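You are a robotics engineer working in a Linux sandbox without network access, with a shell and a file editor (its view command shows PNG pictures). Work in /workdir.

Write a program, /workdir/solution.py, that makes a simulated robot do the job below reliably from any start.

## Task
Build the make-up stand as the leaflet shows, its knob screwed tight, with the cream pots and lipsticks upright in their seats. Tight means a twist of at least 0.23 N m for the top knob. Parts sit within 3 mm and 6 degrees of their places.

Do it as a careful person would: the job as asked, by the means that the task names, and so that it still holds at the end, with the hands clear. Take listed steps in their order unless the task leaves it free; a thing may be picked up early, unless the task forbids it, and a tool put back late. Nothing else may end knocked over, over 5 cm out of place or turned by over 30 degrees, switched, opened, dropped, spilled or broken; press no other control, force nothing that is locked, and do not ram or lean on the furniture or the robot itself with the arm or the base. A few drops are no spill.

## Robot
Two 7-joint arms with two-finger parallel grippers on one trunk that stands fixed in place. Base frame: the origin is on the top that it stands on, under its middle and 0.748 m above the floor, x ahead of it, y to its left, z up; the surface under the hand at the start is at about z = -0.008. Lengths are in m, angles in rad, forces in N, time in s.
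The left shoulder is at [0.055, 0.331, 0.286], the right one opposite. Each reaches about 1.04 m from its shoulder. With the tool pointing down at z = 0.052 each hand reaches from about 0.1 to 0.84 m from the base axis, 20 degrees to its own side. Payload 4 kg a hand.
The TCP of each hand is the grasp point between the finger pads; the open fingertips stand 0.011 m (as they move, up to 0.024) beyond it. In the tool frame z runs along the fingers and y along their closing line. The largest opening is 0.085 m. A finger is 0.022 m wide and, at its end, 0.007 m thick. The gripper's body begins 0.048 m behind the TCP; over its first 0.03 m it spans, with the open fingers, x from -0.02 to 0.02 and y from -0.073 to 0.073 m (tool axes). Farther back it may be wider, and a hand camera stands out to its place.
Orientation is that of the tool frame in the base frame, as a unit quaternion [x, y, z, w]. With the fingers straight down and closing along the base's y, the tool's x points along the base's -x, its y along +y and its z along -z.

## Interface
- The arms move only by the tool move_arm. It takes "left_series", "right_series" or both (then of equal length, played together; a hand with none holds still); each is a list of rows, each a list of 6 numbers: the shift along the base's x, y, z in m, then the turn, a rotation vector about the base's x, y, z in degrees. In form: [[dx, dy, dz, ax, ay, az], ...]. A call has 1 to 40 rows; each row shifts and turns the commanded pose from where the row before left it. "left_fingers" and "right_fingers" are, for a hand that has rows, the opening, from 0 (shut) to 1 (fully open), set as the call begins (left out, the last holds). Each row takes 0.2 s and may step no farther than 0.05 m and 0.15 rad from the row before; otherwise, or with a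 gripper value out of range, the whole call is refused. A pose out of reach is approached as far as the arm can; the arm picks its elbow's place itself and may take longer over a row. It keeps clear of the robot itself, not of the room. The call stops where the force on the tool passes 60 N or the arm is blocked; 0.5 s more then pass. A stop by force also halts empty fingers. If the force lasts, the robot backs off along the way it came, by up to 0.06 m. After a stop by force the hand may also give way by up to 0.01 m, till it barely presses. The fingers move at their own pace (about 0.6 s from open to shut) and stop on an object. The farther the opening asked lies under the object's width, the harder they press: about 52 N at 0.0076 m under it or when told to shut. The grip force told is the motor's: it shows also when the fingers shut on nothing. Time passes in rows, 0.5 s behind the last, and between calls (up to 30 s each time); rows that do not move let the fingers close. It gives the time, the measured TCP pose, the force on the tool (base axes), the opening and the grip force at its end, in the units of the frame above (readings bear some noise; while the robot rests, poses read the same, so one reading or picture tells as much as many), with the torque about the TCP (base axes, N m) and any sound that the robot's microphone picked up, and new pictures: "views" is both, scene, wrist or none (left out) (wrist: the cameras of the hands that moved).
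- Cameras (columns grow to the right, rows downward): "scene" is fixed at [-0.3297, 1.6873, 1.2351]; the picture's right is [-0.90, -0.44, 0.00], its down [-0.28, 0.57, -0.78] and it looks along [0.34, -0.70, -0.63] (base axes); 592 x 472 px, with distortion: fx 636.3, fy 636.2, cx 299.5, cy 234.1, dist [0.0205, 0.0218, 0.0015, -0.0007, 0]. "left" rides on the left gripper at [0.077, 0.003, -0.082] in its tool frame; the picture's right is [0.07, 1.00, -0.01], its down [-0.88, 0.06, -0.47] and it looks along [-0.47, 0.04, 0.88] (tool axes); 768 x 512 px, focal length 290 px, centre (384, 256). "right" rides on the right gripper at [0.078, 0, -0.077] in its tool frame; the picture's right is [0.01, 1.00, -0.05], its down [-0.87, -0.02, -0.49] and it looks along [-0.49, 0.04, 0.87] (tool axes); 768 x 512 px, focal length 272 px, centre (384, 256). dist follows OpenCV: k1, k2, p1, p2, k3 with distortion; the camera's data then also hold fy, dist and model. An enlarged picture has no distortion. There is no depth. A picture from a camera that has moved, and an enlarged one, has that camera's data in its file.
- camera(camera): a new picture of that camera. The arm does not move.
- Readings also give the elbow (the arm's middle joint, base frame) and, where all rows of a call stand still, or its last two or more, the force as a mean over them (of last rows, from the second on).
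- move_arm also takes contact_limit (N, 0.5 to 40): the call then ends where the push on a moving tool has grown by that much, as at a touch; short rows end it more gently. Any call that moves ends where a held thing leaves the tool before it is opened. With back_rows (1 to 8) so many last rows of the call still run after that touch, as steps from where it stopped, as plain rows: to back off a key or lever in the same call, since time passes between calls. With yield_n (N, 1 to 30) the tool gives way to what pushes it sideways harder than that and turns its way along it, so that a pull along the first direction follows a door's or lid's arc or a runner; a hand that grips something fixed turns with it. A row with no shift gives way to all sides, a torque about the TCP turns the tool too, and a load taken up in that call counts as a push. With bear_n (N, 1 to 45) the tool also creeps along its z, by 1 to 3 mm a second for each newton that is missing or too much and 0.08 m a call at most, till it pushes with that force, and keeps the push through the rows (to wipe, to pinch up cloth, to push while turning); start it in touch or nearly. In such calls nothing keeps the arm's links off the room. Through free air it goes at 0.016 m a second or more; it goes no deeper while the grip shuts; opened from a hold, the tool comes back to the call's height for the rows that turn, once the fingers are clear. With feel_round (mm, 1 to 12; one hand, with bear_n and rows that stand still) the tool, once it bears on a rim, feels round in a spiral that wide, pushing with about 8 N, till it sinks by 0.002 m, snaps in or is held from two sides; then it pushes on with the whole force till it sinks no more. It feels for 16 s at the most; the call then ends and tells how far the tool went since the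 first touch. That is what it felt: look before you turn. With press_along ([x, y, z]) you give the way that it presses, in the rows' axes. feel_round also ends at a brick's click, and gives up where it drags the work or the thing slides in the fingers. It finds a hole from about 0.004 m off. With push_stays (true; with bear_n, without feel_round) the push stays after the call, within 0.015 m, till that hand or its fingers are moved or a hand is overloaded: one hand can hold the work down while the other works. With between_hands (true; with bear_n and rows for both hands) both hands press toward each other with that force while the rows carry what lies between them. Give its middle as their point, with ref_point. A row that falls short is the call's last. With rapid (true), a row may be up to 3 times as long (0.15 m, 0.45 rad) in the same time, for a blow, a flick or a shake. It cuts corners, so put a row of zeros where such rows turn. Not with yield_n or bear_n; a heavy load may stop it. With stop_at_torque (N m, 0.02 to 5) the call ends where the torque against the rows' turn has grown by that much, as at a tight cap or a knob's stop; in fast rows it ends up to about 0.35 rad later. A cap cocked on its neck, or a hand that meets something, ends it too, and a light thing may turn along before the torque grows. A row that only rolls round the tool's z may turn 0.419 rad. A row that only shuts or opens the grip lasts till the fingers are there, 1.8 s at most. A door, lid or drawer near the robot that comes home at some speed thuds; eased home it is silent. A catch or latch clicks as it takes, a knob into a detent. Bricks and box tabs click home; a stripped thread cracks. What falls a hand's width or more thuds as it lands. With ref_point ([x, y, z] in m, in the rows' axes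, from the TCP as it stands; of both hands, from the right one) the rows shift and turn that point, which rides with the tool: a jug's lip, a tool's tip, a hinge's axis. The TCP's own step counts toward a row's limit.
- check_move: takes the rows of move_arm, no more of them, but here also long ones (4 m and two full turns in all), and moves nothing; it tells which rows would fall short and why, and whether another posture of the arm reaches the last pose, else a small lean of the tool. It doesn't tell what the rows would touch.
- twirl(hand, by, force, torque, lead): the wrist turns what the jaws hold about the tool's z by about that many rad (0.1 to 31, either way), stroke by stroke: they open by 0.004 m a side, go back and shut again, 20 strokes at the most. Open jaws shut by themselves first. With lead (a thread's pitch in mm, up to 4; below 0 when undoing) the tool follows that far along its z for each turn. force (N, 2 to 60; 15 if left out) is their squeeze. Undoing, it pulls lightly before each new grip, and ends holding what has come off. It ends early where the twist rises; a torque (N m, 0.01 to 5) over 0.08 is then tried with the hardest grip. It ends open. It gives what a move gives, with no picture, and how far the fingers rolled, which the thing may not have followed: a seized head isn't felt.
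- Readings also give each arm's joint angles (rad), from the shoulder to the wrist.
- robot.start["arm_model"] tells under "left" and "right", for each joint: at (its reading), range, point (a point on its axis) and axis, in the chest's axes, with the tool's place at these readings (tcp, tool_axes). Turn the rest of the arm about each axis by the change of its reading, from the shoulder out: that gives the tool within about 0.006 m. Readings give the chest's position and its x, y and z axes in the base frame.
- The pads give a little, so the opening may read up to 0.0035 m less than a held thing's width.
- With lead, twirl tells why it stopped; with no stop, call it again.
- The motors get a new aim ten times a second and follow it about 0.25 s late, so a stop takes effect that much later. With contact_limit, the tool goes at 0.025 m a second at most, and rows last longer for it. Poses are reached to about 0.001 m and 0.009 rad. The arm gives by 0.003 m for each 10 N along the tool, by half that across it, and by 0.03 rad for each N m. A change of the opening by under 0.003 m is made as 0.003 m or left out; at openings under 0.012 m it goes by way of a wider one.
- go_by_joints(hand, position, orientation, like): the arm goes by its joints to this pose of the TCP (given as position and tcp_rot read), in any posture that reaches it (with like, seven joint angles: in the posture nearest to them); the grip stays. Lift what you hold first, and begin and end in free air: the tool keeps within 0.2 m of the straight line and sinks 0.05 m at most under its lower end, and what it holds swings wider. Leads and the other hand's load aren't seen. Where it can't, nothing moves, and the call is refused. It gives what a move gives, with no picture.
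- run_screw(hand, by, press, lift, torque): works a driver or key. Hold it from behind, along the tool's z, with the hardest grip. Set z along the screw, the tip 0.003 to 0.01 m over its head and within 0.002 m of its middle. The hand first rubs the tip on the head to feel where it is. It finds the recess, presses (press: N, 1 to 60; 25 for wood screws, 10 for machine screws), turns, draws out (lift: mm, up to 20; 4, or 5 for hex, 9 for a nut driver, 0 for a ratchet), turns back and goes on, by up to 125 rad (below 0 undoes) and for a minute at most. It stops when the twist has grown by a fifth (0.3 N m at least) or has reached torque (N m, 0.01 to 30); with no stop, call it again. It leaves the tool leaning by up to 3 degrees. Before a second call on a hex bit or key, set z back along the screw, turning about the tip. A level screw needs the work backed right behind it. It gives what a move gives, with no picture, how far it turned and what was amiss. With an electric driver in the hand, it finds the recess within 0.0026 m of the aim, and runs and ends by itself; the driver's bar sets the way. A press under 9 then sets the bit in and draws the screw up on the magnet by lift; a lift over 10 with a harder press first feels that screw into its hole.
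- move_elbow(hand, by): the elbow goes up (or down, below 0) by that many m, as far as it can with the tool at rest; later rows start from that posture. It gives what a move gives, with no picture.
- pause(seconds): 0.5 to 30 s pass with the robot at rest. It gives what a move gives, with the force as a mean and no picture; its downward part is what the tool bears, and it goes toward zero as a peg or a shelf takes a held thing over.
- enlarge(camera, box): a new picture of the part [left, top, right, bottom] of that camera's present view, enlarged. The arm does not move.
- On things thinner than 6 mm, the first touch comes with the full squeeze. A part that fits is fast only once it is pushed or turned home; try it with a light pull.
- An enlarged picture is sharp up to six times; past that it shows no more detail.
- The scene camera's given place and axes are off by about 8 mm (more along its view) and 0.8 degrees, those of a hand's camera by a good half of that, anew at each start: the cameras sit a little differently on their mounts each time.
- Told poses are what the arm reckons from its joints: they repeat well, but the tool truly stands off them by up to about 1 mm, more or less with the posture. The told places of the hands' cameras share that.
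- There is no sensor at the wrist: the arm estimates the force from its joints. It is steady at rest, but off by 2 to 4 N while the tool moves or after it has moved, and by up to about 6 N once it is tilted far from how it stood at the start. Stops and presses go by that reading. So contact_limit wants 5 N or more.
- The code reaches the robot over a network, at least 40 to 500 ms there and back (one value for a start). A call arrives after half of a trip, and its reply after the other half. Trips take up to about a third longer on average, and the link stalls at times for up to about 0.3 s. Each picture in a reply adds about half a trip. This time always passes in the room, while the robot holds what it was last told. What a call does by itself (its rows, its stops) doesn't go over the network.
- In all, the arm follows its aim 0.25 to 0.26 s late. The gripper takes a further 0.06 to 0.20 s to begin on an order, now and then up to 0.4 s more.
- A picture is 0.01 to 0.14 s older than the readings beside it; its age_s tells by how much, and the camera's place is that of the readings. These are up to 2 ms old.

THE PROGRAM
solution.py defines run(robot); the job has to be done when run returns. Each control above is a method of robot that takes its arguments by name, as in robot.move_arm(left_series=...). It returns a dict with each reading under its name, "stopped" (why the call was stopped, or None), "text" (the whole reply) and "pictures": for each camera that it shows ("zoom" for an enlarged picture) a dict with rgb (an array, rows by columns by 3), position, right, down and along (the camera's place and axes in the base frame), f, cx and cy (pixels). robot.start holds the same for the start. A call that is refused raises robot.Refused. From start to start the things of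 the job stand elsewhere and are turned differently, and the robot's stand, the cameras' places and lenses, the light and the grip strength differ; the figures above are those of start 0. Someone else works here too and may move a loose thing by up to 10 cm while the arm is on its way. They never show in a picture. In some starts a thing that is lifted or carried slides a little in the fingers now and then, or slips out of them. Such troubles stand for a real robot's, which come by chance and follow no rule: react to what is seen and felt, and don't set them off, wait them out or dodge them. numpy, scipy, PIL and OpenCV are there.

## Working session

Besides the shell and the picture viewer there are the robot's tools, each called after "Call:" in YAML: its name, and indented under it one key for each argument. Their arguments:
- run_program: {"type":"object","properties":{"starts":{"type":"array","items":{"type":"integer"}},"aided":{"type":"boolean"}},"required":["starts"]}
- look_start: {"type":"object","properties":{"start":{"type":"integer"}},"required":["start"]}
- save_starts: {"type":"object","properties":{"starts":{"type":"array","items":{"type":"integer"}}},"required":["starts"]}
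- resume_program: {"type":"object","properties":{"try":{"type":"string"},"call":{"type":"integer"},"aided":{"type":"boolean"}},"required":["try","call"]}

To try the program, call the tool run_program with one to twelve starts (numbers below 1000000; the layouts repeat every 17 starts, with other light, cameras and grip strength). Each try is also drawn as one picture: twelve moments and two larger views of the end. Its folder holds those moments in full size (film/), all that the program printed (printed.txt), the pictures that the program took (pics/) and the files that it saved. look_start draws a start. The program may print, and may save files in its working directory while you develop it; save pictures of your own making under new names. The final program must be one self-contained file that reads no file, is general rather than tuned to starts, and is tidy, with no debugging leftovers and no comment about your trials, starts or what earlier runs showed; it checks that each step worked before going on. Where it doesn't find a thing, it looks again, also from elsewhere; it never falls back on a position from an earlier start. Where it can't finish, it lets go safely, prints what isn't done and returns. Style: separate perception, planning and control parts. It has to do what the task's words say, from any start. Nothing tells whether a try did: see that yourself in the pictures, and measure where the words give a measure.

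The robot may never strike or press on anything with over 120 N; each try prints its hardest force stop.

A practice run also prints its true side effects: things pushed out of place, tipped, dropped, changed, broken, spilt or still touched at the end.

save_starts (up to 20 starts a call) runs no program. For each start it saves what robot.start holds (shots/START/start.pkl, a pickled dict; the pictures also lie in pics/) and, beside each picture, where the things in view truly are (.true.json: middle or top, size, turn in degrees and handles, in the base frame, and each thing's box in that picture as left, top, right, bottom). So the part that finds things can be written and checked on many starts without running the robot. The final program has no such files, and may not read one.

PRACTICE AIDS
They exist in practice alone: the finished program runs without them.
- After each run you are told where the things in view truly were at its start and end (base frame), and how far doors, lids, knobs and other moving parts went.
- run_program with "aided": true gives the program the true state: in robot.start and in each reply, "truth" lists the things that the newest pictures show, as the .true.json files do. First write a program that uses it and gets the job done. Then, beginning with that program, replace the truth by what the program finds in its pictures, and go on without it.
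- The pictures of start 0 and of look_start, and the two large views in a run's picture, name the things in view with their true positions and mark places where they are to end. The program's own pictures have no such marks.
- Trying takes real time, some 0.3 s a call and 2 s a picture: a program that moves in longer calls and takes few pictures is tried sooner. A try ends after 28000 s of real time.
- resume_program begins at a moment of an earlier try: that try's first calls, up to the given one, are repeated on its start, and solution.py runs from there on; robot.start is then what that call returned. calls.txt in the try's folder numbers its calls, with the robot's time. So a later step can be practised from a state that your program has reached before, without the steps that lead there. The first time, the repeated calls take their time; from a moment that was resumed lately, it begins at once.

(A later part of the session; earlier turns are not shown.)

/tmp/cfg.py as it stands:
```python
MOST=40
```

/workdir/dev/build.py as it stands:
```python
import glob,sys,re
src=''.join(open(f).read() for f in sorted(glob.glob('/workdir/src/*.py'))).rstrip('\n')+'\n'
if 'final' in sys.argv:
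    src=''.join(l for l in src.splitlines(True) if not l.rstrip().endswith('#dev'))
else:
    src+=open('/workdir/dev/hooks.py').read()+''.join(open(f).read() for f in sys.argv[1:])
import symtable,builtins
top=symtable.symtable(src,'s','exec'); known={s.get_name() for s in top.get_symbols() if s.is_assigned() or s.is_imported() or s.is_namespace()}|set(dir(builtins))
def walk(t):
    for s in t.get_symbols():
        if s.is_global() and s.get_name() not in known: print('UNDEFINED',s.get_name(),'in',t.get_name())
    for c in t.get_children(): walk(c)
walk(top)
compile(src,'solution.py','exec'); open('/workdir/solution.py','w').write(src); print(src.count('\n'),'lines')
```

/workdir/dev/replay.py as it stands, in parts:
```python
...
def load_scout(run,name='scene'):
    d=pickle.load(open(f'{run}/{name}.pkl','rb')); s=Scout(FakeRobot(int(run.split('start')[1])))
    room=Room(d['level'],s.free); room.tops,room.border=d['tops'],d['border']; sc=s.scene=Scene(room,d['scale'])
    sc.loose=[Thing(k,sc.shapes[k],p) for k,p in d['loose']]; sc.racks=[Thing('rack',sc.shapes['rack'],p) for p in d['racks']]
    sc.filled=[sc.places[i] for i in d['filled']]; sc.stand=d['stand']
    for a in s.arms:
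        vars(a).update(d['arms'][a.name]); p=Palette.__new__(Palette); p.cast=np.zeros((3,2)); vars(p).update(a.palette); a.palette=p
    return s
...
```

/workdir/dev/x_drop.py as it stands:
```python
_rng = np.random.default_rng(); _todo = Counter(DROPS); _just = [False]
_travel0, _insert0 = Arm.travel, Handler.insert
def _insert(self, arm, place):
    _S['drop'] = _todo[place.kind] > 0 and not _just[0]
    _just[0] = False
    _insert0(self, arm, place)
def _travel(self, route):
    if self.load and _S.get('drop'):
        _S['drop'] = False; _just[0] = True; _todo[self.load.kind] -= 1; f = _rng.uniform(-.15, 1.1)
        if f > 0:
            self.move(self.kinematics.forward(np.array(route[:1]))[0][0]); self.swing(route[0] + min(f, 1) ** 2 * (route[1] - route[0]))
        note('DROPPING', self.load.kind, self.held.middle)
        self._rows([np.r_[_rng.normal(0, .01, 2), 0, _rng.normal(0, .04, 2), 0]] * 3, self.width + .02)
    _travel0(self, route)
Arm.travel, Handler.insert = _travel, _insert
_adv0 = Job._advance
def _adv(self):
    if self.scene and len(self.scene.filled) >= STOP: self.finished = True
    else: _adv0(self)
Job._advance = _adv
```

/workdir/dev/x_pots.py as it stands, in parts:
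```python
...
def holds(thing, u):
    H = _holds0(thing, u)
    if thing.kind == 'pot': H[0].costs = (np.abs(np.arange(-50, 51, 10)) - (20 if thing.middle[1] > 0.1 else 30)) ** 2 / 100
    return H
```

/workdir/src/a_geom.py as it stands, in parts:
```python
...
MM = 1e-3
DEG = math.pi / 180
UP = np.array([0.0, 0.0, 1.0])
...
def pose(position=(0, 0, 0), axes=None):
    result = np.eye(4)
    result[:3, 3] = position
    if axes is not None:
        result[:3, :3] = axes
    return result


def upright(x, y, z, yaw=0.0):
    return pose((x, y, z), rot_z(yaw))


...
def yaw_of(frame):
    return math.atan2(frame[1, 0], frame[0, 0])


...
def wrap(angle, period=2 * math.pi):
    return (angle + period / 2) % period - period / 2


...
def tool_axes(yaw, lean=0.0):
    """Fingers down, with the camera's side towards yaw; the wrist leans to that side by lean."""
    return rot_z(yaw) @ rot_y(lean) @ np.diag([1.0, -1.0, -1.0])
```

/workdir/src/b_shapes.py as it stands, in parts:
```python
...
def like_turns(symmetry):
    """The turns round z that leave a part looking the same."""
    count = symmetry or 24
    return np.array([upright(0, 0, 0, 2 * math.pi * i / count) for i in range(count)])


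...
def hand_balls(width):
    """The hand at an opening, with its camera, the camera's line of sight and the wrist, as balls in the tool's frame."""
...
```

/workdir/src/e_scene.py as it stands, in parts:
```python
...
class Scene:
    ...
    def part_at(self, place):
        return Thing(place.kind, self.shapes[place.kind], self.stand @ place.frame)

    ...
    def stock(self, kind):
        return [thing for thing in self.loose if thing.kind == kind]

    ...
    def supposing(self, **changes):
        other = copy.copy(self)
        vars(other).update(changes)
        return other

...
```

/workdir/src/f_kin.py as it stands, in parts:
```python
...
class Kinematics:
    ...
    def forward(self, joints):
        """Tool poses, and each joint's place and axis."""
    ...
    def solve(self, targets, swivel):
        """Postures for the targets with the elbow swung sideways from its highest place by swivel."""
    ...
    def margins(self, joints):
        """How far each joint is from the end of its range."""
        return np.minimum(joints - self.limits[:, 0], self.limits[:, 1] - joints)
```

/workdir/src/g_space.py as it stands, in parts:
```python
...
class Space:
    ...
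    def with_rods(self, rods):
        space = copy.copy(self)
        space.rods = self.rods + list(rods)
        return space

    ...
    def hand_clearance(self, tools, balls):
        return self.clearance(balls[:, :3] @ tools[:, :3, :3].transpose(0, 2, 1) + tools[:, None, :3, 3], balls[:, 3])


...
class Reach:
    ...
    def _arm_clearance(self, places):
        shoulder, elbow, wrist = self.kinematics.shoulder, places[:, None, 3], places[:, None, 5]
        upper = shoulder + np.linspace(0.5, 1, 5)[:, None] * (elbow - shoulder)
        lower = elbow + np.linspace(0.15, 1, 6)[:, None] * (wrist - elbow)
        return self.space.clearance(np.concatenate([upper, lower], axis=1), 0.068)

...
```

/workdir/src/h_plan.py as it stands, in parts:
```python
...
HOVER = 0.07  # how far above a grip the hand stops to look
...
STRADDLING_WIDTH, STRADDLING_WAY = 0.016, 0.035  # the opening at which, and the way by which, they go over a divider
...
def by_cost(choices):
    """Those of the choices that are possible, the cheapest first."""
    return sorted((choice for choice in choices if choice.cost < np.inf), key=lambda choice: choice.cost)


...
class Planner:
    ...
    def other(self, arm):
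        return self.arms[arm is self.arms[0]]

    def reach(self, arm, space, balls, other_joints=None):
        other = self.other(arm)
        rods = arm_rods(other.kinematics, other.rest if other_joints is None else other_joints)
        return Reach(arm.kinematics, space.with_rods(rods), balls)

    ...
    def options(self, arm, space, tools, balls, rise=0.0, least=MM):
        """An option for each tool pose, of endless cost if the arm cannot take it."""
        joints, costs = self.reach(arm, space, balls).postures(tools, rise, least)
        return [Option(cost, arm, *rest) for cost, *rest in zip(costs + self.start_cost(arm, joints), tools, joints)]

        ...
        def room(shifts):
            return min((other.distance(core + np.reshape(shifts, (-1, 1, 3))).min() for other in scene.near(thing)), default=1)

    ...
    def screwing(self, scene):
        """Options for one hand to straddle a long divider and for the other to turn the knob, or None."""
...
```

```bash
cd /workdir && cat dev/dry.py; cat dev/hooks.py | head -80; ls dev | tr '\n' ' '
```

```text
"""Dry run of the job's planning with ideal execution: python dry.py MODE SEED [run...]; MODE: plain|move|drop"""
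from replay import *
import replay, t_mask, lib, traceback
from multiprocessing import Pool
G=Job.run.__globals__
G['keep']=lambda *a:None; G['as_shown']=lambda t,*a,**k:t
def _move(s,*T,opening=None):
    for t in T:
        st=s.pose; n=max(math.ceil((gap(st,t)/[.02,.12]).max()),1); d=difference(t,st)
        for k in range(1,n+1):
            p=pose(st[:3,3]+d[:3]*k/n,rot(d[3:]*k/n)@st[:3,:3]); j,ok=s.kinematics.follow([s.joints],p[None],4)
            if not ok[0] or s.kinematics.margins(j).min()<-.15: raise Trouble('out of reach')
            s.pose,s.joints=p,j[0]
def _swing(s,j): s.joints=j; s.pose=s.kinematics.forward(j[None])[0][0]
def _rise(s,h,o=None):
    with contextlib.suppress(Trouble): s.move(raised(s.pose,max(h-s.pose[2,3],0)))
def _open(s,w,**k): s.width=w; return True
Arm.move=_move; Arm.swing=_swing; Arm.rise_to=_rise; Arm.open_to=Arm.grip=Arm.grip_gently=_open
Arm.feel=lambda s,t,f=8:s.move(t) or 0; Arm.look=Arm.wide_view=lambda *a,**k:None
for n in 'check_below _refind _check_load _sight_stand explore'.split(): setattr(Handler,n,lambda *a,**k:None)
Handler.look_round=lambda s,t:s._choose_rests()
Scene.sight_stand=lambda s,*a,**k:setattr(s,'stand_sure',True) or True
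G['is_gone']=lambda *a:False
def _search(s):
    if s.scene.filled and not s.scene.stand_sure: s.find_stand()
    for t in s.lying: s.scene.take_in(t)
    s.lying=[]
Handler.search=_search
def _tighten(s,place):
    plan=s.planner.screwing(s.scene)
    if not plan: raise NoRoute('no screwing')
    s._straddle(plan[0]); s._hover([plan[1]],HOVER,.04,make_way=False)
Handler.tighten=_tighten
_shove=Handler.shove
def shove(s,t,o,shift): _shove(s,t,o,shift); s.lying.append(t.at(shifted(t.pose,shift*.8))); s.events.append('shove')
Handler.shove=shove
for n,tag in (('set_down','down'),('hand_over','relay')):
    def wrap_(f,tag):
        def g(s,*a): s.events.append(tag+':'+s.loads[0].kind[:5].strip()); return f(s,*a)
        return g
    setattr(Handler,n,wrap_(getattr(Handler,n),tag))
_turn=Handler.turn_stand
Handler.turn_stand=lambda s,o,a:(s.events.append('turn%d'%round(a/DEG)),_turn(s,o,a))
Arm.ease_round=lambda s,a,st:s.swing(s.kinematics.rolled(s.joints,[a])[0]); Scene.sight_quarter_turn=lambda *a:None
def free(s,t,but=None,m=.004):
    sc=s.scene; c=apply(t.pose,t.shape.core)
    return min(o.distance(c).min() for o in sc.things() if o is not but)>m+.003 and Space(sc.room,[o for o in sc.things() if o is not but]).top_within(np.vstack([c,t.corners]),m).max()<sc.room.level+.004 and norm(t.corners[:,:2]).min()>.1 and all(norm((t.corners-a.kinematics.shoulder)[:,:2]).min()>.07 for a in s.arms)
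_insert=Handler.insert
def insert(s,arm,place):
    if place.kind in s.drops:
        s.drops.remove(place.kind); sc=s.scene; sh=arm.load.shape; a,b=arm.pose[:3,3],sc.goal(place)[:3,3]
        for k in range(500):
            c=(a+(b-a)*s.rng.random()**2)[:2]+s.rng.normal(0,.04,2)
            t=Thing(place.kind,sh,upright(*c,sc.room.level,s.rng.uniform(0,7))@sh.resting(ON_FACE if 'divider' in place.kind else ON_SIDE)@like_turns(2)[s.rng.integers(2)])
            if free(s,t): break
        s.lying.append(t); lost,arm.load=arm.held,None; raise Dropped(lost,'@%.2f,%.2f'%tuple(c))
    return _insert(s,arm,place)
Handler.insert=insert
def one(run):
    s=load_scout(run); s.__class__=Handler; s.lying=[]; s.events=[]; sc=s.scene; s.rng=rng=np.random.default_rng([SEED,int(run.split('start')[1])]); s.drops=[]
    for a in s.arms: a.swing(a.joints)
    for t in sc.loose:
        if 'divider' in t.kind and not t.tipped: t.pose=raised(t.pose,max(sc.room.level+4*MM-t.pose[2,3],0))
    if 'move' in MODE:
        for k in range(500):
            o=[t for t in sc.loose if 'divider' not in t.kind]; o=o[rng.integers(len(o))]; t=o.at(shifted(o.pose,heading(rng.uniform(0,7))*rng.uniform(.07,.1)))
            if free(s,t,o,.012): o.pose=t.pose; s.events.append('moved '+o.kind); break
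    if 'drop' in MODE: s.drops=['long divider','short divider',rng.choice(['sleeve','knob','lipstick'])]
    J=Job.__new__(Job); J.handler,J.planner=s,s.planner; J.explored=J.sought=True; J.sited=J.tight=J.finished=False
    G['print']=lambda *a:(s.events.append(' '.join(map(str,a)).replace('Trying again: ','!').replace('the ','')),VERB[0] and sys.stdout.write(' '.join(map(str,a))+'\n')) if a and str(a[0]).startswith(('Trying','Not done')) else sys.stdout.write(' '.join(map(str,a))+'\n')
    t0=time.process_time()
    try: J.run()
    except Exception: s.events.append(traceback.format_exc()[-400:])
    ev=[k+('*%d'%n if (n:=len(list(g)))>1 else '') for k,g in itertools.groupby(s.events)]
    return '%s L%d %s cpu %.0f site %s %.0f | %s'%(os.path.basename(run).replace('_start',':'),int(run.split('start')[1])%17,'ok' if J.finished else 'FAIL',time.process_time()-t0,sc.stand[:2,3].round(2),yaw_of(sc.stand)/DEG%90,' '.join(ev)[:420])
if __name__=='__main__':
    MODE,SEED=sys.argv[1],int(sys.argv[2]); A=sys.argv[3:]
    R=sorted(os.path.dirname(f) for f in glob.glob('/workdir/runs/*/scene.pkl')); R=[r for r in R if int(os.path.basename(r)[:3])>=24]
    R=list({r.split('start')[1]:r for r in R}.values())
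    if A and A[0][0]=='L': R=[r for r in R if 'L%d'%(int(r.split('start')[1])%17) in A]
    elif A: R=['/workdir/runs/'+a.replace(':','_start') for a in A]
    VERB[0]=len(R)==1
    with Pool(2,maxtasksperchild=3) as p:
        for r in p.imap(one,R): sys.stdout.write(r+'\n'); sys.stdout.flush()

import time as _time, pickle as _pickle, os as _os
np.set_printoptions(precision=3, suppress=True, linewidth=220)
_LOG = open('log.txt', 'w'); _S = dict(t=0, n=0, calls=0)
def note(*a): print('%6.1f %5.1f' % (_S['t'], _time.process_time()), *a, file=_LOG, flush=True)
def trace(arm, r):
    _S['t'] = r['time_s']; h = arm.name
    extra = [l for l in r['text'].split('\n') if 'heard' in l or 'reach' in l]
    aim = _S.get('aim' + h); e = (arm.pose[:3, 3] - aim) * 1e3 if aim is not None else np.zeros(3)
    if r['stopped']: _S['aim' + h] = arm.pose[:3, 3].copy()
    note('   .', h[0], (arm.pose[:3, 3] * 1e3).round(1), 'e', e.round(1), 'F', r[h + '_wrist_force'], 'w %.1f g %.1f Mz %.2f' % (arm.width * 1e3, arm.squeeze, arm.twist), (r['stopped'] or '')[:75], *extra)
_order0 = Arm._order
def _order(self, control, **k):
    h = self.name; aim = _S.get('aim' + h, self.pose[:3, 3])
    _S['aim' + h] = np.array(k['position']) if 'position' in k else aim + np.sum(k.get(h + '_series', [[0] * 3]), 0)[:3]
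    return _order0(self, control, **k)
Arm._order = _order
def shot(tag, view, thing, fit=None, others=(), taken=True):
    tag += '' if taken else '_no'; _S['n'] += 1; _os.makedirs('o', exist_ok=True); im = view.rgb.copy()
    for t, col in ((thing, (255, 0, 0)), (thing.at(fit.pose) if fit else None, (0, 255, 0))):
        if t is None: continue
        for p in view.project(apply(t.pose, Edges(t, view, others).local)):
            cv2.circle(im, tuple(int(round(x * 16)) for x in p), 20, col, -1, cv2.LINE_AA, 4)
    if taken: cv2.imwrite('o/%03d_%s.jpg' % (_S['n'], tag), im[..., ::-1])
    _pickle.dump(dict(told=view.told, camera=view.camera, f=view.focal, thing=(thing.kind, thing.pose), fit=fit and fit.pose, others=[(t.kind, t.pose) for t in others],
                      screens=[(t.kind, t.pose, t.shape.solids[3].frame[1, 3] if t.kind == 'hand' else 0) for t in view.screens]), open('o/%03d.pkl' % _S['n'], 'wb'))
    if fit:
        d = np.r_[(thing.at(fit.pose).middle - thing.middle) * 1e3, difference(fit.pose, thing.pose)[3:] / DEG]
        note('FIT %03d' % _S['n'], tag, thing.kind, 'q %.2f w %.2f n %d' % (fit.quality, fit.weakest, fit.count), d.round(1))
def keep(name, scout):
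    sc = scout.scene
    if name is None: _S['tr'] = _S.get('tr', 0) + 1; name = 'trouble%d' % _S['tr']
    if not sc: return
    _pickle.dump(dict(tops=sc.room.tops, border=sc.room.border, level=sc.room.level, scale=sc.unit / MM, stand=sc.stand,
                      loose=[(t.kind, t.pose) for t in sc.loose], racks=[t.pose for t in sc.racks], last=[(t.kind, t.pose) for t in sc.last_seen], filled=[sc.places.index(p) for p in sc.filled],
                      arms={a.name: dict(joints=a.joints, rest=a.rest, correction=a.correction, mount=a.mount, palette=vars(a.palette)) for a in scout.arms}), open(name + '.pkl', 'wb'))
_print = print
def print(*a, **k):
    if not (a and str(a[0]).startswith('Trying')): _print(*a, **k)
build.py cal12.pkl data.py dims.py drops.py dry.py ed.py ends.py ev.sh final_v1.py hooks.py lg.py lib.py log.txt mont.py pots.py pots2.py replay.py resume.py sh.py showfit.py slides.py slipstat.py sm.py svcal0.pkl svcal1.pkl svcal2.pkl svcal3.pkl svcal4.pkl svcal5.pkl svcal6.pkl svcal7.pkl svcal8.pkl t_cal.py t_cal2.py t_col.py t_det.py t_diff.py t_dims.py t_dims2.py t_div.py t_div2.py t_fit.py t_flip.py t_hand.py t_hand2.py t_kin.py t_mask.py t_pot.py t_pot2.py t_relay.py t_site.py t_slid.py t_stray.py t_survey.py t_why.py tmp.py tr.py why.py x_base.py x_close.py x_doubt.py x_drop.py x_end.py x_explore.py x_grip.py x_hand.py x_job.py x_manip.py x_manip2.py x_manip3.py x_manip4.py x_pots.py x_resume.py x_survey.py 
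```

```bash
cd /workdir && cat dev/replay.py; cat dev/resume.py; cat dev/x_resume.py; awk '$2>170 && $2<345' runs/058_start252/calls.txt | awk '{printf "%s:%s:%s ", $1,$2,substr($4,1,4)}'; echo; ls runs/058_start252/pics | grep png | tr '\n' ' ' | cut -c1-1800; grep -n "MAST" src/*.py; ls -d runs/*/scene.pkl | awk -F'[/_]' '{s=substr($3,6); if (s%17==14) print $2, s}' | tr '\n' ';'
```

```text
import json
from t_mask import *
class FakeRobot:
    def __init__(s,n): s.start=pickle.load(open('/workdir/shots/%d/start.pkl'%(n%17),'rb'))
def load_scout(run,name='scene'):
    d=pickle.load(open(f'{run}/{name}.pkl','rb')); s=Scout(FakeRobot(int(run.split('start')[1])))
    room=Room(d['level'],s.free); room.tops,room.border=d['tops'],d['border']; sc=s.scene=Scene(room,d['scale'])
    sc.loose=[Thing(k,sc.shapes[k],p) for k,p in d['loose']]; sc.racks=[Thing('rack',sc.shapes['rack'],p) for p in d['racks']]
    sc.filled=[sc.places[i] for i in d['filled']]; sc.stand=d['stand']
    for a in s.arms:
        vars(a).update(d['arms'][a.name]); p=Palette.__new__(Palette); p.cast=np.zeros((3,2)); vars(p).update(a.palette); a.palette=p
    return s
def overviews(run,s,first=0,last=9999):
    fs=[f for f in sorted(glob.glob(run+'/pics/*.png'),key=lambda f:int(os.path.basename(f).split('_')[0])) if first<int(os.path.basename(f).split('_')[0])<last]; out=[]
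    for f,g in zip(fs,fs[1:]):
        if 'zoom' not in f and 'scene' not in f and 'zoom' in g:
            a=s.arms['right' in f]; p,z=load(f),load(g)
            if abs(z['f']/p['f']-768/436)>.02: continue
            a.pose=told_camera(p)@inverse(a.mount); a.width=.014
            for x in (p,z): v=a._view(x); v.file=x['file']; out.append(v)
    return out
def plot(s,things=None):
    sp=s.planner.space(s.scene); H=sp.maps[...,0]*1e-4-s.scene.room.level
    return cv2.applyColorMap(np.uint8(np.sqrt(np.clip(H/.4,0,1))*255),cv2.COLORMAP_TURBO)[::-1,::-1,::-1][70:680,80:1000].copy()
def load_shot(run,n,name='end'):
    s=load_scout(run,name); d=pickle.load(open(f'{run}/o/{n:03d}.pkl','rb')); K=s.scene.shapes
    for j in glob.glob(run+'/pics/*.json'):
        q=json.load(open(j))
        if 'position' in q and norm(np.array(q['position'])-d['told'][:3,3])<2e-4 and abs(q.get('f',d['f'])-d['f'])<.2: break
    v=View(load(j[:-4]+'png')); v.camera=d['camera']
    a=min(s.arms,key=lambda a:np.abs(d['told']@a.correction-d['camera']).max()); v.masks=a.palette.masks(v)
    v.screens=[Thing(k,hand_shape(round(2*(-y-.0035),5),MM) if k=='hand' else K[k],p) for k,p,y in d['screens']]
    F=sorted(glob.glob(run+'/pics/*.png'),key=lambda f:int(os.path.basename(f).split('_')[0])); w=v.before=View(load(F[F.index(j[:-4]+'png')-1]),a.correction)
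    w.masks=a.palette.masks(w); w.screens=[t.at(w.told@inverse(v.told)@t.pose) for t in v.screens]
    return s,v,Thing(d['thing'][0],K[d['thing'][0]],d['thing'][1]),[Thing(k,K[k],p) for k,p in d['others']],d['fit']
if __name__=='__main__':
    run=sys.argv[1]; s=load_scout(run); V=overviews(run,s); kind=sys.argv[2]
    S=Survey(s.scene.shapes,s.scene.room.level,Counter({kind:9}),[])
    for v in V: S.add(v)
    for q,t in sorted(S.sightings,key=lambda x:tuple(x[1].middle.round(2))): print('%.2f'%q,t.middle,round(tilt_of(t.pose),1))
    print('single',[t.middle for t in S.single])
    mont([x for v in V[1::2][:6] for x in (v.rgb,paint(v.masks))],4,scale=.55)
# python dev/resume.py 027_start3 trouble1 [cfg text] -> builds solution.py and prints the call to resume from
import sys,re,os
run,name=sys.argv[1:3]; T=[float(l[:6]) for l in open(f'/workdir/runs/{run}/log.txt') if 'TROUBLE' in l]
t=T[int(name[7:])-1] if name!='scene' else [float(l[:6]) for l in open(f'/workdir/runs/{run}/log.txt') if 'SITE' in l][0]
n=max(int(l.split()[0]) for l in open(f'/workdir/runs/{run}/calls.txt') if float(l.split()[1])<=t+.01)
open('/tmp/cfg.py','w').write(f'RESUME={(run,name)!r}; DROPS={{}}; STOP=99\n'+' '.join(sys.argv[3:])+'\n')
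os.system('cd /workdir && python dev/build.py /tmp/cfg.py dev/x_job.py dev/x_drop.py dev/x_resume.py'); print('call',n)
_init0 = Job.__init__
def _init(self, robot):
    run, name = RESUME; d = _pickle.load(open(f'/workdir/runs/{run}/{name}.pkl', 'rb'))
    st = _pickle.load(open('/workdir/shots/%d/start.pkl' % (int(run.split('start')[1].split('_')[0]) % 17), 'rb'))
    robot.start['arm_model'] = st['arm_model']; robot.start['pictures'] = {h: robot.camera(camera=h)['pictures'][h] for h in ('left', 'right')}
    _init0(self, robot); s = self.handler
    room = Room(d['level'], s.free); room.tops, room.border = d['tops'], d['border']; sc = s.scene = Scene(room, d['scale'])
    sc.loose = [Thing(k, sc.shapes[k], p) for k, p in d['loose']]; sc.racks = [Thing('rack', sc.shapes['rack'], p) for p in d['racks']]
    sc.filled = [sc.places[i] for i in d['filled']]; sc.stand = d['stand']; sc.post_yaw = yaw_of(sc.stand)
    for a in s.arms:
        e = d['arms'][a.name]; a.rest, a.correction = e['rest'], e['correction']; a.palette = Palette.__new__(Palette); vars(a.palette).update(e['palette'])
    a = max(s.arms, key=lambda a: effort(a.joints, a.rest))
    sc.last_seen = [Thing(k, sc.shapes[k], p) for k, p in d.get('last', [('rack', a.pose)])]
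    self.explored = True; self.sited = bool(sc.filled); self.tight = len(sc.filled) > 17
Job.__init__ = _init
78:171.2:move 79:175.0:go_b 80:178.7:go_b 81:180.2:go_b 82:181.7:move 83:182.1:came 84:182.6:enla 85:186.5:go_b 86:186.9:came 87:187.4:enla 88:191.6:go_b 89:192.0:came 90:192.5:enla 91:196.5:go_b 92:200.4:go_b 93:203.6:go_b 94:204.0:came 95:204.5:enla 96:209.1:go_b 97:209.5:came 98:210.0:enla 99:214.9:go_b 100:218.5:go_b 101:224.2:go_b 102:224.6:came 103:225.1:enla 104:234.0:go_b 105:237.7:go_b 106:238.0:came 107:240.5:go_b 108:240.8:came 109:243.3:go_b 110:243.7:came 111:244.3:enla 112:244.8:enla 113:252.4:go_b 114:252.8:came 115:254.6:move 116:256.0:move 117:256.3:came 118:256.9:enla 119:258.4:move 120:258.8:enla 121:260.1:move 122:261.8:move 123:263.2:move 124:264.7:move 125:267.1:move 126:269.2:go_b 127:272.3:move 128:272.8:enla 129:274.1:move 130:275.2:move 131:276.6:move 132:277.0:enla 133:279.1:move 134:280.3:move 135:283.2:move 136:287.1:go_b 137:291.6:go_b 138:293.6:move 139:296.4:go_b 140:296.8:came 141:298.5:move 142:298.8:came 143:299.5:enla 144:301.0:move 145:301.5:enla 146:302.9:move 147:304.7:move 148:306.1:move 149:307.6:move 150:311.2:move 151:313.9:go_b 152:316.7:go_b 153:319.4:move 154:319.8:enla 155:324.1:move 156:324.5:came 157:325.2:enla 158:325.8:enla 159:327.8:move 160:328.9:move 161:329.9:move 162:336.5:move 163:336.9:enla 164:338.9:move 165:340.2:move 166:340.5:enla 167:343.0:move 
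000_left.png 000_right.png 000_scene.png 003_left.png 004_zoom.png 005_right.png 007_zoom.png 014_right.png 015_zoom.png 017_right.png 018_zoom.png 022_zoom.png 028_zoom.png 034_zoom.png 038_zoom.png 042_zoom.png 047_zoom.png 051_zoom.png 061_zoom.png 065_zoom.png 069_zoom.png 073_zoom.png 078_zoom.png 083_zoom.png 088_zoom.png 095_right.png 096_zoom.png 099_right.png 100_zoom.png 107_right.png 108_zoom.png 110_right.png 111_zoom.png 114_right.png 115_zoom.png 120_right.png 121_zoom.png 123_right.png 124_zoom.png 129_left.png 130_zoom.png 134_left.png 136_left.png 138_left.png 139_zoom.png 140_zoom.png 143_left.png 146_left.png 147_zoom.png 149_zoom.png 158_zoom.png 162_zoom.png 171_right.png 174_right.png 175_zoom.png 177_zoom.png 187_zoom.png 189_right.png 190_zoom.png 191_zoom.png 197_zoom.png 200_zoom.png 204_right.png 206_zoom.png 208_zoom.png 210_zoom.png 219_zoom.png 220_zoom.png 224_zoom.png 229_zoom.png 231_zoom.png 235_right.png 237_zoom.png 240_zoom.png 242_zoom.png 250_zoom.png 251_zoom.png 256_zoom.png 260_zoom.png 262_zoom.png 266_right.png 268_zoom.png 270_zoom.png 273_zoom.png 281_zoom.png 282_zoom.png 286_zoom.png 291_zoom.png 293_zoom.png 304_left.png 306_zoom.png 308_zoom.png 310_zoom.png 318_zoom.png 319_zoom.png 324_zoom.png 328_zoom.png 330_zoom.png 335_left.png 336_zoom.png 338_zoom.png 352_zoom.png 353_zoom.png 357_zoom.png 360_zoom.png 365_left.png 366_zoom.png 368_zoom.png 379_zoom.png 380_zoom.png 384_zoom.png 387_zoom.png 392_left.png 393_zoom.png 395_zoom.png 406_zoom.png 407_zoom.png 411_zoom.png 415_zoom.png 422_right.png 423_zoom.png 425_zoom.png 444_zoom.png 445_zoom.png 449_zoom.png 452_zoom.png 457_right.png 458_zoom.png 461_zoom.png 469_zoom.png 470_zoom.png 471_zoom.png 475_zoom.png 478_zoom.png 483_right.png 484_zoom.png 487_zoom.pn
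src/g_space.py:6:MAST = [((0, 0, 0), (0, 0, 0.03), 0.053), ((-0.1, 0, 0.08), (0.045, 0, 0.08), 0.033), ((0, 0, 0.09), (-0.27, 0, 1.09), 0.028)]
src/h_plan.py:111:        self.trunk = MAST + [(arm.kinematics.shoulder * [1, 1, 0], arm.kinematics.shoulder, 0.062) for arm in arms]
022 14;026 218;032 31;034 48;056 65;
```

```bash
cd /workdir && cat src/g_space.py
```

```text
# =====================================================================================
# Planning: free room, postures and routes
# =====================================================================================

# The robot's camera mast, as rods of (one end, the other, radius).
MAST = [((0, 0, 0), (0, 0, 0.03), 0.053), ((-0.1, 0, 0.08), (0.045, 0, 0.08), 0.033), ((0, 0, 0.09), (-0.27, 0, 1.09), 0.028)]


class Space:
    """The room left free by what stands on the table, known or not, and by rods that stand for the robot.

    It is kept as maps of the greatest height within several distances of each spot.
    """

    STEP, UNIT = Room.STEP / 2, 0.1 * MM
    RINGS = np.array([0, 1, 2, 3, 4, 6, 8, 10, 13, 16, 20, 25, 31, 38, 46])

    def __init__(self, room, things, rods=()):
        self.level, self.rods = room.level, list(rods)
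        self.maps = self._room_maps(room, room.changes).copy()
        for thing in things:
            low, patch = self._thing_maps(thing.shape, thing.pose.tobytes())
            window = self.maps[low[0]:, low[1]:][:len(patch), :patch.shape[1]]
            np.maximum(window, patch[:len(window), :window.shape[1]], out=window)

    @classmethod
    def _spread(cls, heights):
        maps = [np.int16(heights / cls.UNIT)]
        for inner, ring in zip(cls.RINGS, cls.RINGS[1:]):
            source, more = (maps[0], ring) if ring <= 4 else (maps[-1], ring - inner)
            maps.append(cv2.dilate(source, np.uint8(np.hypot(*np.mgrid[-more:more + 1, -more:more + 1]) <= more + 0.3)))
        return cv2.merge(maps)

    @classmethod
    @functools.lru_cache(1)
    def _room_maps(cls, room, _changes):
        return cls._spread((room.heights() + np.float32(room.level)).repeat(2, 0).repeat(2, 1))

    @classmethod
    @functools.lru_cache(100)
    def _thing_maps(cls, shape, pose_bytes):
        """The first cell of a window round a thing, and the maps within it."""
        frame = np.frombuffer(pose_bytes).reshape(4, 4)
        cells = (apply(frame, shape.corners)[:, :2] - Room.CORNER) / cls.STEP
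        low = np.maximum(cells.min(0).astype(int) - cls.RINGS[-1], 0)
        heights = np.full(np.ptp(cells, axis=0).astype(int) + 2 * cls.RINGS[-1] + 2, -1.0)
        for solid in shape.solids:
            corners = apply(frame, solid.corners)
            covered = np.argwhere(fill(np.zeros(heights.shape, np.uint8), (corners[:, :2] - Room.CORNER) / cls.STEP - low, 1))
            if tilt_of(frame) < 3 * DEG:
                spots = np.c_[(covered + low) * cls.STEP + Room.CORNER, np.full(len(covered), corners[:, 2].mean())]
                covered = covered[solid.distance(apply(inverse(frame), spots)) < 0]
            np.maximum.at(heights, tuple(covered.T), corners[:, 2].max())
        return low, cls._spread(heights)

    def with_rods(self, rods):
        space = copy.copy(self)
        space.rods = self.rods + list(rods)
        return space

    def tops(self, points):
        """The greatest height within each of the rings round the points."""
        cells = np.clip(((points[..., :2] - Room.CORNER) / self.STEP).round(), 0, np.array(self.maps.shape[:2]) - 1).astype(int)
        return self.maps[cells[..., 0], cells[..., 1]] * np.float32(self.UNIT)

    def top_within(self, points, distance):
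        return self.tops(points)[..., min(np.searchsorted(self.RINGS * self.STEP, distance), len(self.RINGS) - 1)]

    def clearance(self, centres, radii):
        """The least gap that each set of balls leaves."""
        above = np.maximum(np.float32(centres[..., 2:]) - self.tops(centres), 0)
        gaps = np.sqrt((above ** 2 + np.float32(np.r_[0, self.RINGS[:-1] + 0.5] * self.STEP) ** 2).min(-1))
        for start, end, radius in self.rods:
            along, away = np.subtract(end, start), centres - start
            share = np.clip(away @ along / (along @ along), 0, 1)
            gaps = np.minimum(gaps, norm(away - share[..., None] * along) - radius)
        return (gaps - radii).min(-1)

    def hand_clearance(self, tools, balls):
        return self.clearance(balls[:, :3] @ tools[:, :3, :3].transpose(0, 2, 1) + tools[:, None, :3, 3], balls[:, 3])


def crowding(gaps, least, ample):
    """A cost that grows from nothing at an ample gap to one at the least, and is endless below that."""
    return np.where(gaps < least, np.inf, np.clip((ample - gaps) / (ample - least), 0, 1) ** 2)


class Reach:
    """Where an arm can go in a space with a hand and load that are given as balls."""

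    SWIVELS = (0, 0.35, -0.35, 0.7, -0.7)
    LEAST_MARGINS = np.array([0.15, 0.06, 0.15, 0.05, 0.15, 0.06, 0.2])
    RUNG, CEILING = 0.04, 0.5
    ABOVE_POST, ABOVE_PARTS = 0.19, 0.085

    def __init__(self, kinematics, space, balls):
        self.kinematics, self.space, self.balls = kinematics, space, balls

    def _arm_clearance(self, places):
        shoulder, elbow, wrist = self.kinematics.shoulder, places[:, None, 3], places[:, None, 5]
        upper = shoulder + np.linspace(0.5, 1, 5)[:, None] * (elbow - shoulder)
        lower = elbow + np.linspace(0.15, 1, 6)[:, None] * (wrist - elbow)
        return self.space.clearance(np.concatenate([upper, lower], axis=1), 0.068)

    def clearance(self, joints):
        tools, places, _ = self.kinematics.forward(joints)
        return np.minimum(self._arm_clearance(places), self.space.hand_clearance(tools, self.balls))

    def _strain(self, joints, slack=0.0):
        """A cost for being near the joints' limits, a stretched elbow or wrist, or obstacles with the arm."""
        return crowding(self.kinematics.margins(joints) + slack, self.LEAST_MARGINS, self.LEAST_MARGINS + 0.25).sum(1) + \
            crowding(joints[:, 3] + slack, 0.3, 0.7) + crowding(np.abs(joints[:, 5]) + slack, 0.15, 0.4) + \
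            crowding(self._arm_clearance(self.kinematics.forward(joints)[1]) + slack / 10, 0.012, 0.04)

    def postures(self, targets, rise=0.0, least=MM):
        """The best posture for each tool pose from which the tool can also go up by rise, and its cost."""
        room, slack = 2 * crowding(self.space.hand_clearance(targets, self.balls), least, least + 0.012), 10 * max(MM - least, 0)
        joints, costs = np.zeros((len(targets), 7)), np.full(len(targets), np.inf)
        for swivel in self.SWIVELS:
            index = np.flatnonzero(room + abs(swivel) < costs)
            if not len(index):
                continue
            low, reached = self.kinematics.solve(targets[index], swivel)
            cost = room[index] + abs(swivel) + np.where(reached, self._strain(low, slack), np.inf)
            if rise:
                high, reached = self.kinematics.follow(low, raised(targets[index], rise), 5)
                cost += np.where(reached & (np.abs(high - low).max(1) < 1.2), self._strain(high, slack) / 2, np.inf)
            better = cost < costs[index]
            joints[index[better]], costs[index[better]] = low[better], cost[better]
        return joints, costs

    def straight(self, joints, shift, least=MM):
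        """The posture after a straight move of the tool, or None if the arm cannot make it."""
        tool, joints = self.kinematics.forward(joints[None])[0], joints[None]
        least = min(least, self.clearance(joints)[0] - MM)
        for share in np.linspace(0, 1, math.ceil(norm(shift) / 0.02) + 1)[1:]:
            joints, reached = self.kinematics.follow(joints, shifted(tool, share * shift), 2)
            if not reached[0] or self.kinematics.margins(joints).min() < 0.02 or joints[0, 3] < 0.2 or \
                    self.clearance(joints)[0] < least:
                return None
        return joints[0]

    def _ladder(self, joints):
        """The posture and those straight above it."""
        rungs = [joints]
        for _ in np.arange(self.kinematics.forward(joints[None])[0][0, 2, 3] + self.RUNG, self.CEILING, self.RUNG):
            higher = self.straight(rungs[-1], self.RUNG * UP)
            if higher is None:
                break
            rungs.append(higher)
        return rungs

    def _margins(self, joints, least, floor=ABOVE_PARTS):
        """How much clearer and higher the postures are than a swing needs, which stays above what may have been moved."""
        tools = self.kinematics.forward(joints)[0]
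        lowest = (tools[:, 2, :3] @ self.balls[:, :3].T + tools[:, 2, 3:] - self.balls[:, 3]).min(1)
        return np.minimum(lowest - self.space.level - floor, self.clearance(joints) - least)

    def _free(self, start, end, *needs):
        """Whether a swing is free. From an end that is short of margin it has to lead to more."""
        path = np.linspace(start, end, 4 * int(np.abs(end - start).max() / 0.2) + 5)
        for part in (path[::4], path):
            margins, places = self._margins(part, *needs), self.kinematics.forward(part)[0][:, :3, 3]
            excused = np.min([margins[i] - MM + 0.2 * norm(places - places[i]) for i in (0, -1)], axis=0)
            if (margins < np.minimum(excused, 0)).any():
                return False
        return True

    def route(self, start, end, rest, low=False):
        """Postures that lead from above start to above end by turning the joints evenly, or None."""
        ups, downs = self._ladder(start), self._ladder(end)
        for needs in ((0.022, 0.0 if low else self.ABOVE_POST), (0.022, self.ABOVE_PARTS), (0.008, self.ABOVE_PARTS)):
            firsts, lasts = (np.flatnonzero(self._margins(np.array(rungs), *needs) > 0) for rungs in (ups, downs))
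            for first, last in sorted(itertools.product(firsts, lasts), key=sum):
                if self._free(ups[first], downs[last], *needs):
                    return [ups[first], downs[last]]
        return self._detour(ups[-1], downs[-1], rest)

    def _detour(self, start, end, rest):
        """A route by way of postures that are scattered round and between its ends and the arm's rest, or None."""
        chance, corners = np.random.default_rng(0), np.array([start, end, rest])
        scattered = np.vstack([(chance.dirichlet([0.5] * 3, (150, 7)) * corners.T).sum(-1),
                               corners.repeat(50, 0) + chance.normal(0, 0.2, (150, 7))])
        scattered = scattered[self._strain(scattered) < np.inf]
        for least in (0.012, 0.004):
            stops = scattered[self._margins(scattered, least) > 0]
            firsts, lasts = ([home] + [stop for stop in stops[np.argsort(norm(stops - home))[:60:2]] if self._free(home, stop, least)]
                             for home in (start, end))
            ways = [[start, first, last, end] for first, last in itertools.product(firsts, lasts)]
            for way in sorted(ways, key=lambda way: np.abs(np.diff(way, axis=0)).max(1).sum())[:200]:
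                if self._free(way[1], way[2], least):
                    return way
        return None


def arm_rods(kinematics, joints):
    """An arm at a posture, as rods."""
    tool, places, _ = (value[0] for value in kinematics.forward(joints[None]))
    palm, camera, tips = apply(tool, [(0, 0, -0.07), (0.07, 0, -0.125), (0, 0, -0.01)])
    return [(kinematics.shoulder, places[3], 0.075), (places[3], places[5], 0.068), (places[5], palm, 0.075),
            (palm, camera, 0.055), (palm, tips, 0.05)]
```

```bash
cd /workdir && echo "MOST=40" > /tmp/cfg.py; python dev/build.py /tmp/cfg.py dev/x_job.py; head -8 dev/t_mask.py dev/lib.py | cut -c1-200; cd dev; cat > tmp.py <<'E'
from replay import *
s=load_scout('/workdir/runs/056_start65'); sc=s.scene; P=s.planner
full=sc.supposing(loose=sc.stock('lipstick'),filled=sc.places[:17])
for x in (.42,.38,.34,.3,.26,.22,.19,.16):
    row=[]
    for y in np.arange(.3,-.31,-.06):
        row.append(''.join('#' if P.screwing(full.supposing(stand=upright(x,y,sc.room.level,yaw*DEG),loose=[])) else '.' for yaw in (0,15,30,45,60,78)))
    sys.stdout.write('%.2f '%x+' '.join(row)+'\n')
E
time python tmp.py
```

```text
3034 lines
==> dev/t_mask.py <==
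from lib import *
COL=dict(table=(70,70,70),white=(255,255,255),gold=(255,220,0),pink=(255,0,255),teal=(0,220,220),red=(255,0,0))
def paint(M):
    im=np.zeros((*M["red"].shape,3),np.uint8)
    for k,c in COL.items(): im[M[k]>0]=c
    return im
def survey(r):
    out=[]

==> dev/lib.py <==
import sys,pickle,time,glob; sys.path.insert(0,'/workdir/dev')
from data import *; from mont import mont
for _f in sorted(glob.glob('/workdir/src/*.py')): exec(compile(open(_f).read(),_f,'exec'))
np.set_printoptions(precision=3,suppress=True,linewidth=200)
def draw(view,things,others=(),im=None,col=(0,255,0),k=1):
    im=cv2.resize(view.rgb,None,fx=k,fy=k,interpolation=cv2.INTER_CUBIC) if im is None else im
    for t in things:
        e=Edges(t,view,[o for o in others if o is not t])
0.42 ###### ###### ###### ###### ###..# ##...# ##..## ###### ###### ###### ######
0.38 ###### ###### ###### ####.# ###..# ##...# ##..## ###### ###### ###### ######
0.34 ...... ###### ###### ####.# ###..# ##...# ###.## ###### ###### ###### ######
0.30 ...... ###### ###### ####.. ###... ###..# ###### ###### ###### ###### ######
0.26 ...... ###### ###### ####.# ###.#. .##.#. ###### ###### ###### ###### ######
0.22 ...... ###### ###### ###### ####.. .####. .####. .##### ###### ###### ......
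0.19 ...... ...... .##### ###### ###### #####. .####. .####. .##### ...... ......
0.16 ...... ...... ###### ###### ###### ###### ###### ###### ###### ...... ......
real	0m50.449s
user	0m50.489s
sys	0m0.088s
```

```bash
cd /workdir/dev; cat ../src/f_kin.py | sed -n 1,90p; cat > tmp.py <<'E'
from replay import *
s=load_scout('/workdir/runs/056_start65'); sc=s.scene; P=self=s.planner
full=sc.supposing(loose=[],filled=sc.places[:17])
def why(x,y,yaw):
    scene=full.supposing(stand=upright(x,y,sc.room.level,yaw*DEG)); sys.stdout.write(f'== {x} {y} {yaw}\n')
    knob = scene.part_at(scene.knob_place); hold = holds(knob, scene.unit)[0]
    space = self.space(scene.supposing(filled=[place for place in scene.filled if not place.proud]))
    for turner in self.arms:
        tools = knob.pose @ like_turns(0) @ hold.grasps[hold.costs.argmin()]
        turning = by_cost(self.options(turner, space, tools, hand_balls(hold.opening), HOVER))
        if not turning: sys.stdout.write(turner.name+' cannot turn\n'); continue
        start = min(turning, key=lambda option: abs(option.joints[6]) + option.cost)
        axis = start.tool[:3, 3] + np.outer([0.05, 0.11, 0.17, 0.3], UP)
        swept = space.with_rods([(axis[0], axis[1], 0.08), (axis[2], axis[3], 0.125)])
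        holder=self.other(turner); R=self.reach(holder, swept, hand_balls(STRADDLING_WIDTH), start.joints)
        sh=holder.kinematics.shoulder; az=math.degrees(math.atan2(sh[1]-y,sh[0]-x))
        for place in scene.filled:
            if place.kind!='long divider': continue
            rel=wrap(yaw_of(scene.part_at(place).pose)-az*DEG)/DEG
            if abs(rel)>110: continue
            out=[]
            for side in (0,math.pi):
                for lean in np.radians([30,40,50,60,70,80]):
                    t=(scene.part_at(place).pose @ pose(np.array([30, 0, 33]) * scene.unit, tool_axes(side, lean * math.cos(side)))@ pose(-0.017 * UP)@ pose(-STRADDLING_WAY * UP))[None]
                    hc=R.space.hand_clearance(t,R.balls)[0]
                    if hc<MM: out.append('H%d'%(hc*1e3)); continue
                    r=''
                    for sw in (0,.35,-.35,.7,-.7,1.1,-1.1):
                        j,ok=holder.kinematics.solve(t,sw); m=holder.kinematics.margins(j)[0]-R.LEAST_MARGINS
                        r+='u' if not ok[0] else str(m.argmin()) if m.min()<0 else 'e' if j[0,3]<.3 else 'w' if abs(j[0,5])<.15 else 'a' if R._arm_clearance(holder.kinematics.forward(j)[1])[0]<.012 else '#'
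                    out.append(r)
            sys.stdout.write('%s holds rel %4.0f: %s\n'%(holder.name[0],rel,' '.join(out)))
why(.19,-.082,78); why(.34,0,45); why(.3,.06,60); why(.34,.3,20)
E
python tmp.py
```

```text
# =====================================================================================
# Planning: kinematics
# =====================================================================================

class Kinematics:
    """Forward and inverse kinematics of one arm, for many postures at once."""

    def __init__(self, model, chest):
        self.at = np.array(model["at"])
        self.limits = np.array(model["range"])
        self.points = apply(chest, model["point"])
        self.axes = unit(np.array(model["axis"]) @ chest[:3, :3].T)
        self.tool = chest @ pose(model["tcp"], rot(rotvec(np.array(model["tool_axes"]).T)))
        tool, points, axes = (value[0] for value in self.forward(np.zeros((1, 7))))
        self.signs = np.sign(axes[:, 1] + axes[:, 2])
        self.shoulder = np.r_[points[0, :2], points[1, 2]]
        self.upper, self.lower, self.hand = np.diff([points[1, 2], points[3, 2], points[5, 2], tool[2, 3]])
        self.tool_at_zero = tool[:3, :3]

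    def forward(self, joints):
        """Tool poses, and each joint's place and axis."""
        count = len(joints)
        frame = np.tile(np.eye(4), (count, 1, 1))
        points, axes = np.zeros((2, count, 7, 3))
        for i in range(7):
            points[:, i] = frame[:, :3, :3] @ self.points[i] + frame[:, :3, 3]
            axes[:, i] = frame[:, :3, :3] @ self.axes[i]
            step = np.tile(np.eye(4), (count, 1, 1))
            step[:, :3, :3] = rot(np.outer(joints[:, i] - self.at[i], self.axes[i]))
            step[:, :3, 3] = self.points[i] - step[:, :3, :3] @ self.points[i]
            frame = frame @ step
        return frame @ self.tool, points, axes

    def screws(self, joints):
        """For each joint at a posture, the shift and the turn about the origin that it gives to what it carries."""
        _, points, axes = (value[0] for value in self.forward(joints[None]))
        return np.c_[np.cross(points, axes), axes]

    def follow(self, joints, targets, rounds=4):
        """The postures nearest to the given ones that reach the targets, and whether they do."""
        joints = np.array(joints, float)
        for remaining in range(rounds, -1, -1):
            tool, points, axes = self.forward(joints)
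            error = np.c_[targets[:, :3, 3] - tool[:, :3, 3],
                          rotvec(targets[:, :3, :3] @ tool[:, :3, :3].transpose(0, 2, 1))]
            if not remaining:
                return joints, norm(error) < 2e-3
            columns = np.concatenate([np.cross(axes, tool[:, None, :3, 3] - points), axes], axis=2)
            gram = columns.transpose(0, 2, 1) @ columns + 1e-5 * np.eye(6)
            joints += np.clip((columns @ np.linalg.solve(gram, error[..., None]))[..., 0], -0.5, 0.5)

    def solve(self, targets, swivel):
        """Postures for the targets with the elbow swung sideways from its highest place by swivel."""
        reach = targets[:, :3, 3] - self.hand * targets[:, :3, 2] - self.shoulder
        length = np.clip(norm(reach), 0.15, self.upper + self.lower - 0.005)
        along = unit(reach)
        side = unit(np.cross(UP, along))
        out = np.cross(along, side) * math.cos(swivel) + side * math.sin(swivel)
        ahead = (length ** 2 + self.upper ** 2 - self.lower ** 2) / (2 * length)
        elbow = along * ahead[:, None] + out * np.sqrt(np.maximum(self.upper ** 2 - ahead ** 2, 0))[:, None]
        hinge = unit(np.cross(elbow, along))
        upper, lower = unit(elbow), unit(along * length[:, None] - elbow)
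        forearm = np.stack([np.cross(hinge, lower), hinge, lower], axis=2)
        shoulder = self._ball_joint(np.stack([np.cross(hinge, upper), hinge, upper], axis=2), 2)
        wrist = self._ball_joint(forearm.transpose(0, 2, 1) @ targets[:, :3, :3] @ self.tool_at_zero.T, 0)
        bend = np.arccos(np.clip((upper * lower).sum(1), -1, 1))
        joints, reached = self.follow(np.c_[shoulder, bend, wrist] * self.signs, targets)
        return wrap(joints), reached

    @staticmethod
    def _ball_joint(axes, small):
        """Turns about z, y and z that give the axes, the one at index small within a quarter turn."""
        angles = np.c_[np.arctan2(axes[:, 1, 2], axes[:, 0, 2]), np.arccos(np.clip(axes[:, 2, 2], -1, 1)),
                       np.arctan2(axes[:, 2, 1], -axes[:, 2, 0])]
        other = wrap(angles * [1, -1, 1] + [math.pi, 0, math.pi])
        return np.where(np.abs(angles[:, [small]]) > math.pi / 2, other, angles)

    def rolled(self, joints, angles):
        """The postures with the upright tool turned anticlockwise by the angles, as seen from above."""
        return joints + np.outer(angles, np.eye(7)[6]) * np.sign(self.forward(joints[None])[2][0, 6, 2])

    def margins(self, joints):
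        """How far each joint is from the end of its range."""
        return np.minimum(joints - self.limits[:, 0], self.limits[:, 1] - joints)


== 0.19 -0.082 78
r holds rel  -74: H-58 H-60 H-60 H-60 H-60 H-60 H-58 H-60 H-60 H-60 H-60 H-60
r holds rel   16: H-26 H-40 H-36 H-36 H-36 H-36 H-26 H-40 H-36 H-33 H-32 H-35
r holds rel  106: aa#a#a# aaaaaaa H-32 H-60 H-60 H-60 H-16 a6a6aaa H-32 H-60 H-60 H-60
l holds rel  -30: 363#3a3 6363636 3333333 H-27 H-60 H-60 H-16 3333333 3333333 H-27 H-60 H-60
l holds rel   60: H-58 H-60 H-60 H-60 H-60 H-60 H-58 H-60 H-60 H-60 H-60 H-60
== 0.34 0 45
r holds rel  -95: H-6 H-36 H-56 H-69 H-84 H-86 H-16 H-36 H-56 H-69 H-84 H-86
r holds rel   -5: 6333333 3333333 H-38 H-69 H-84 H-86 H-16 3333333 H-38 H-69 H-84 H-86
r holds rel   85: H-8 H-51 H-60 H-60 H-60 H-60 H-16 H-51 H-60 H-60 H-60 H-60
l holds rel  -85: aaaaaaa H-32 H-60 H-60 H-60 H-60 H-16 H-32 H-60 H-60 H-60 H-60
l holds rel    5: 6333333 3333333 H-38 H-69 H-84 H-86 H-16 3333333 H-38 H-69 H-84 H-86
l holds rel   95: H-6 H-36 H-56 H-69 H-84 H-86 H-16 H-36 H-56 H-69 H-84 H-86
== 0.3 0.06 60
r holds rel  -88: H-13 H-23 H-20 H-32 H-52 H-60 H-16 H-23 H-20 H-32 H-52 H-60
r holds rel    2: 6333333 3333333 H-19 H-54 H-80 H-95 H-16 3333333 H-19 H-54 H-80 H-95
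r holds rel   92: H-8 H-52 H-60 H-60 H-60 H-60 H-16 H-52 H-60 H-60 H-60 H-60
l holds rel  -72: ##a#aaa aaaaaaa aaaaaa5 H-18 H-27 H-32 H-16 aa6a6a6 aa6a6a6 H-18 H-27 H-32
l holds rel   18: 3333333 3333333 H-9 H-32 H-52 H-60 H-16 3333333 H-9 H-32 H-52 H-60
l holds rel  108: aaaaaaa H-22 H-41 H-54 H-80 H-95 H-16 H-22 H-41 H-54 H-80 H-95
== 0.34 0.3 20
r holds rel  -46: H-16 H-5 H0 H-18 H-46 H-58 H-16 H-5 H0 H-18 H-46 H-58
r holds rel   44: ####### ####### ####### aaaaaaa aaaaa5a H-16 H-16 ####### ####### aaaaaaa aaaaa5a H-3
right cannot turn
```

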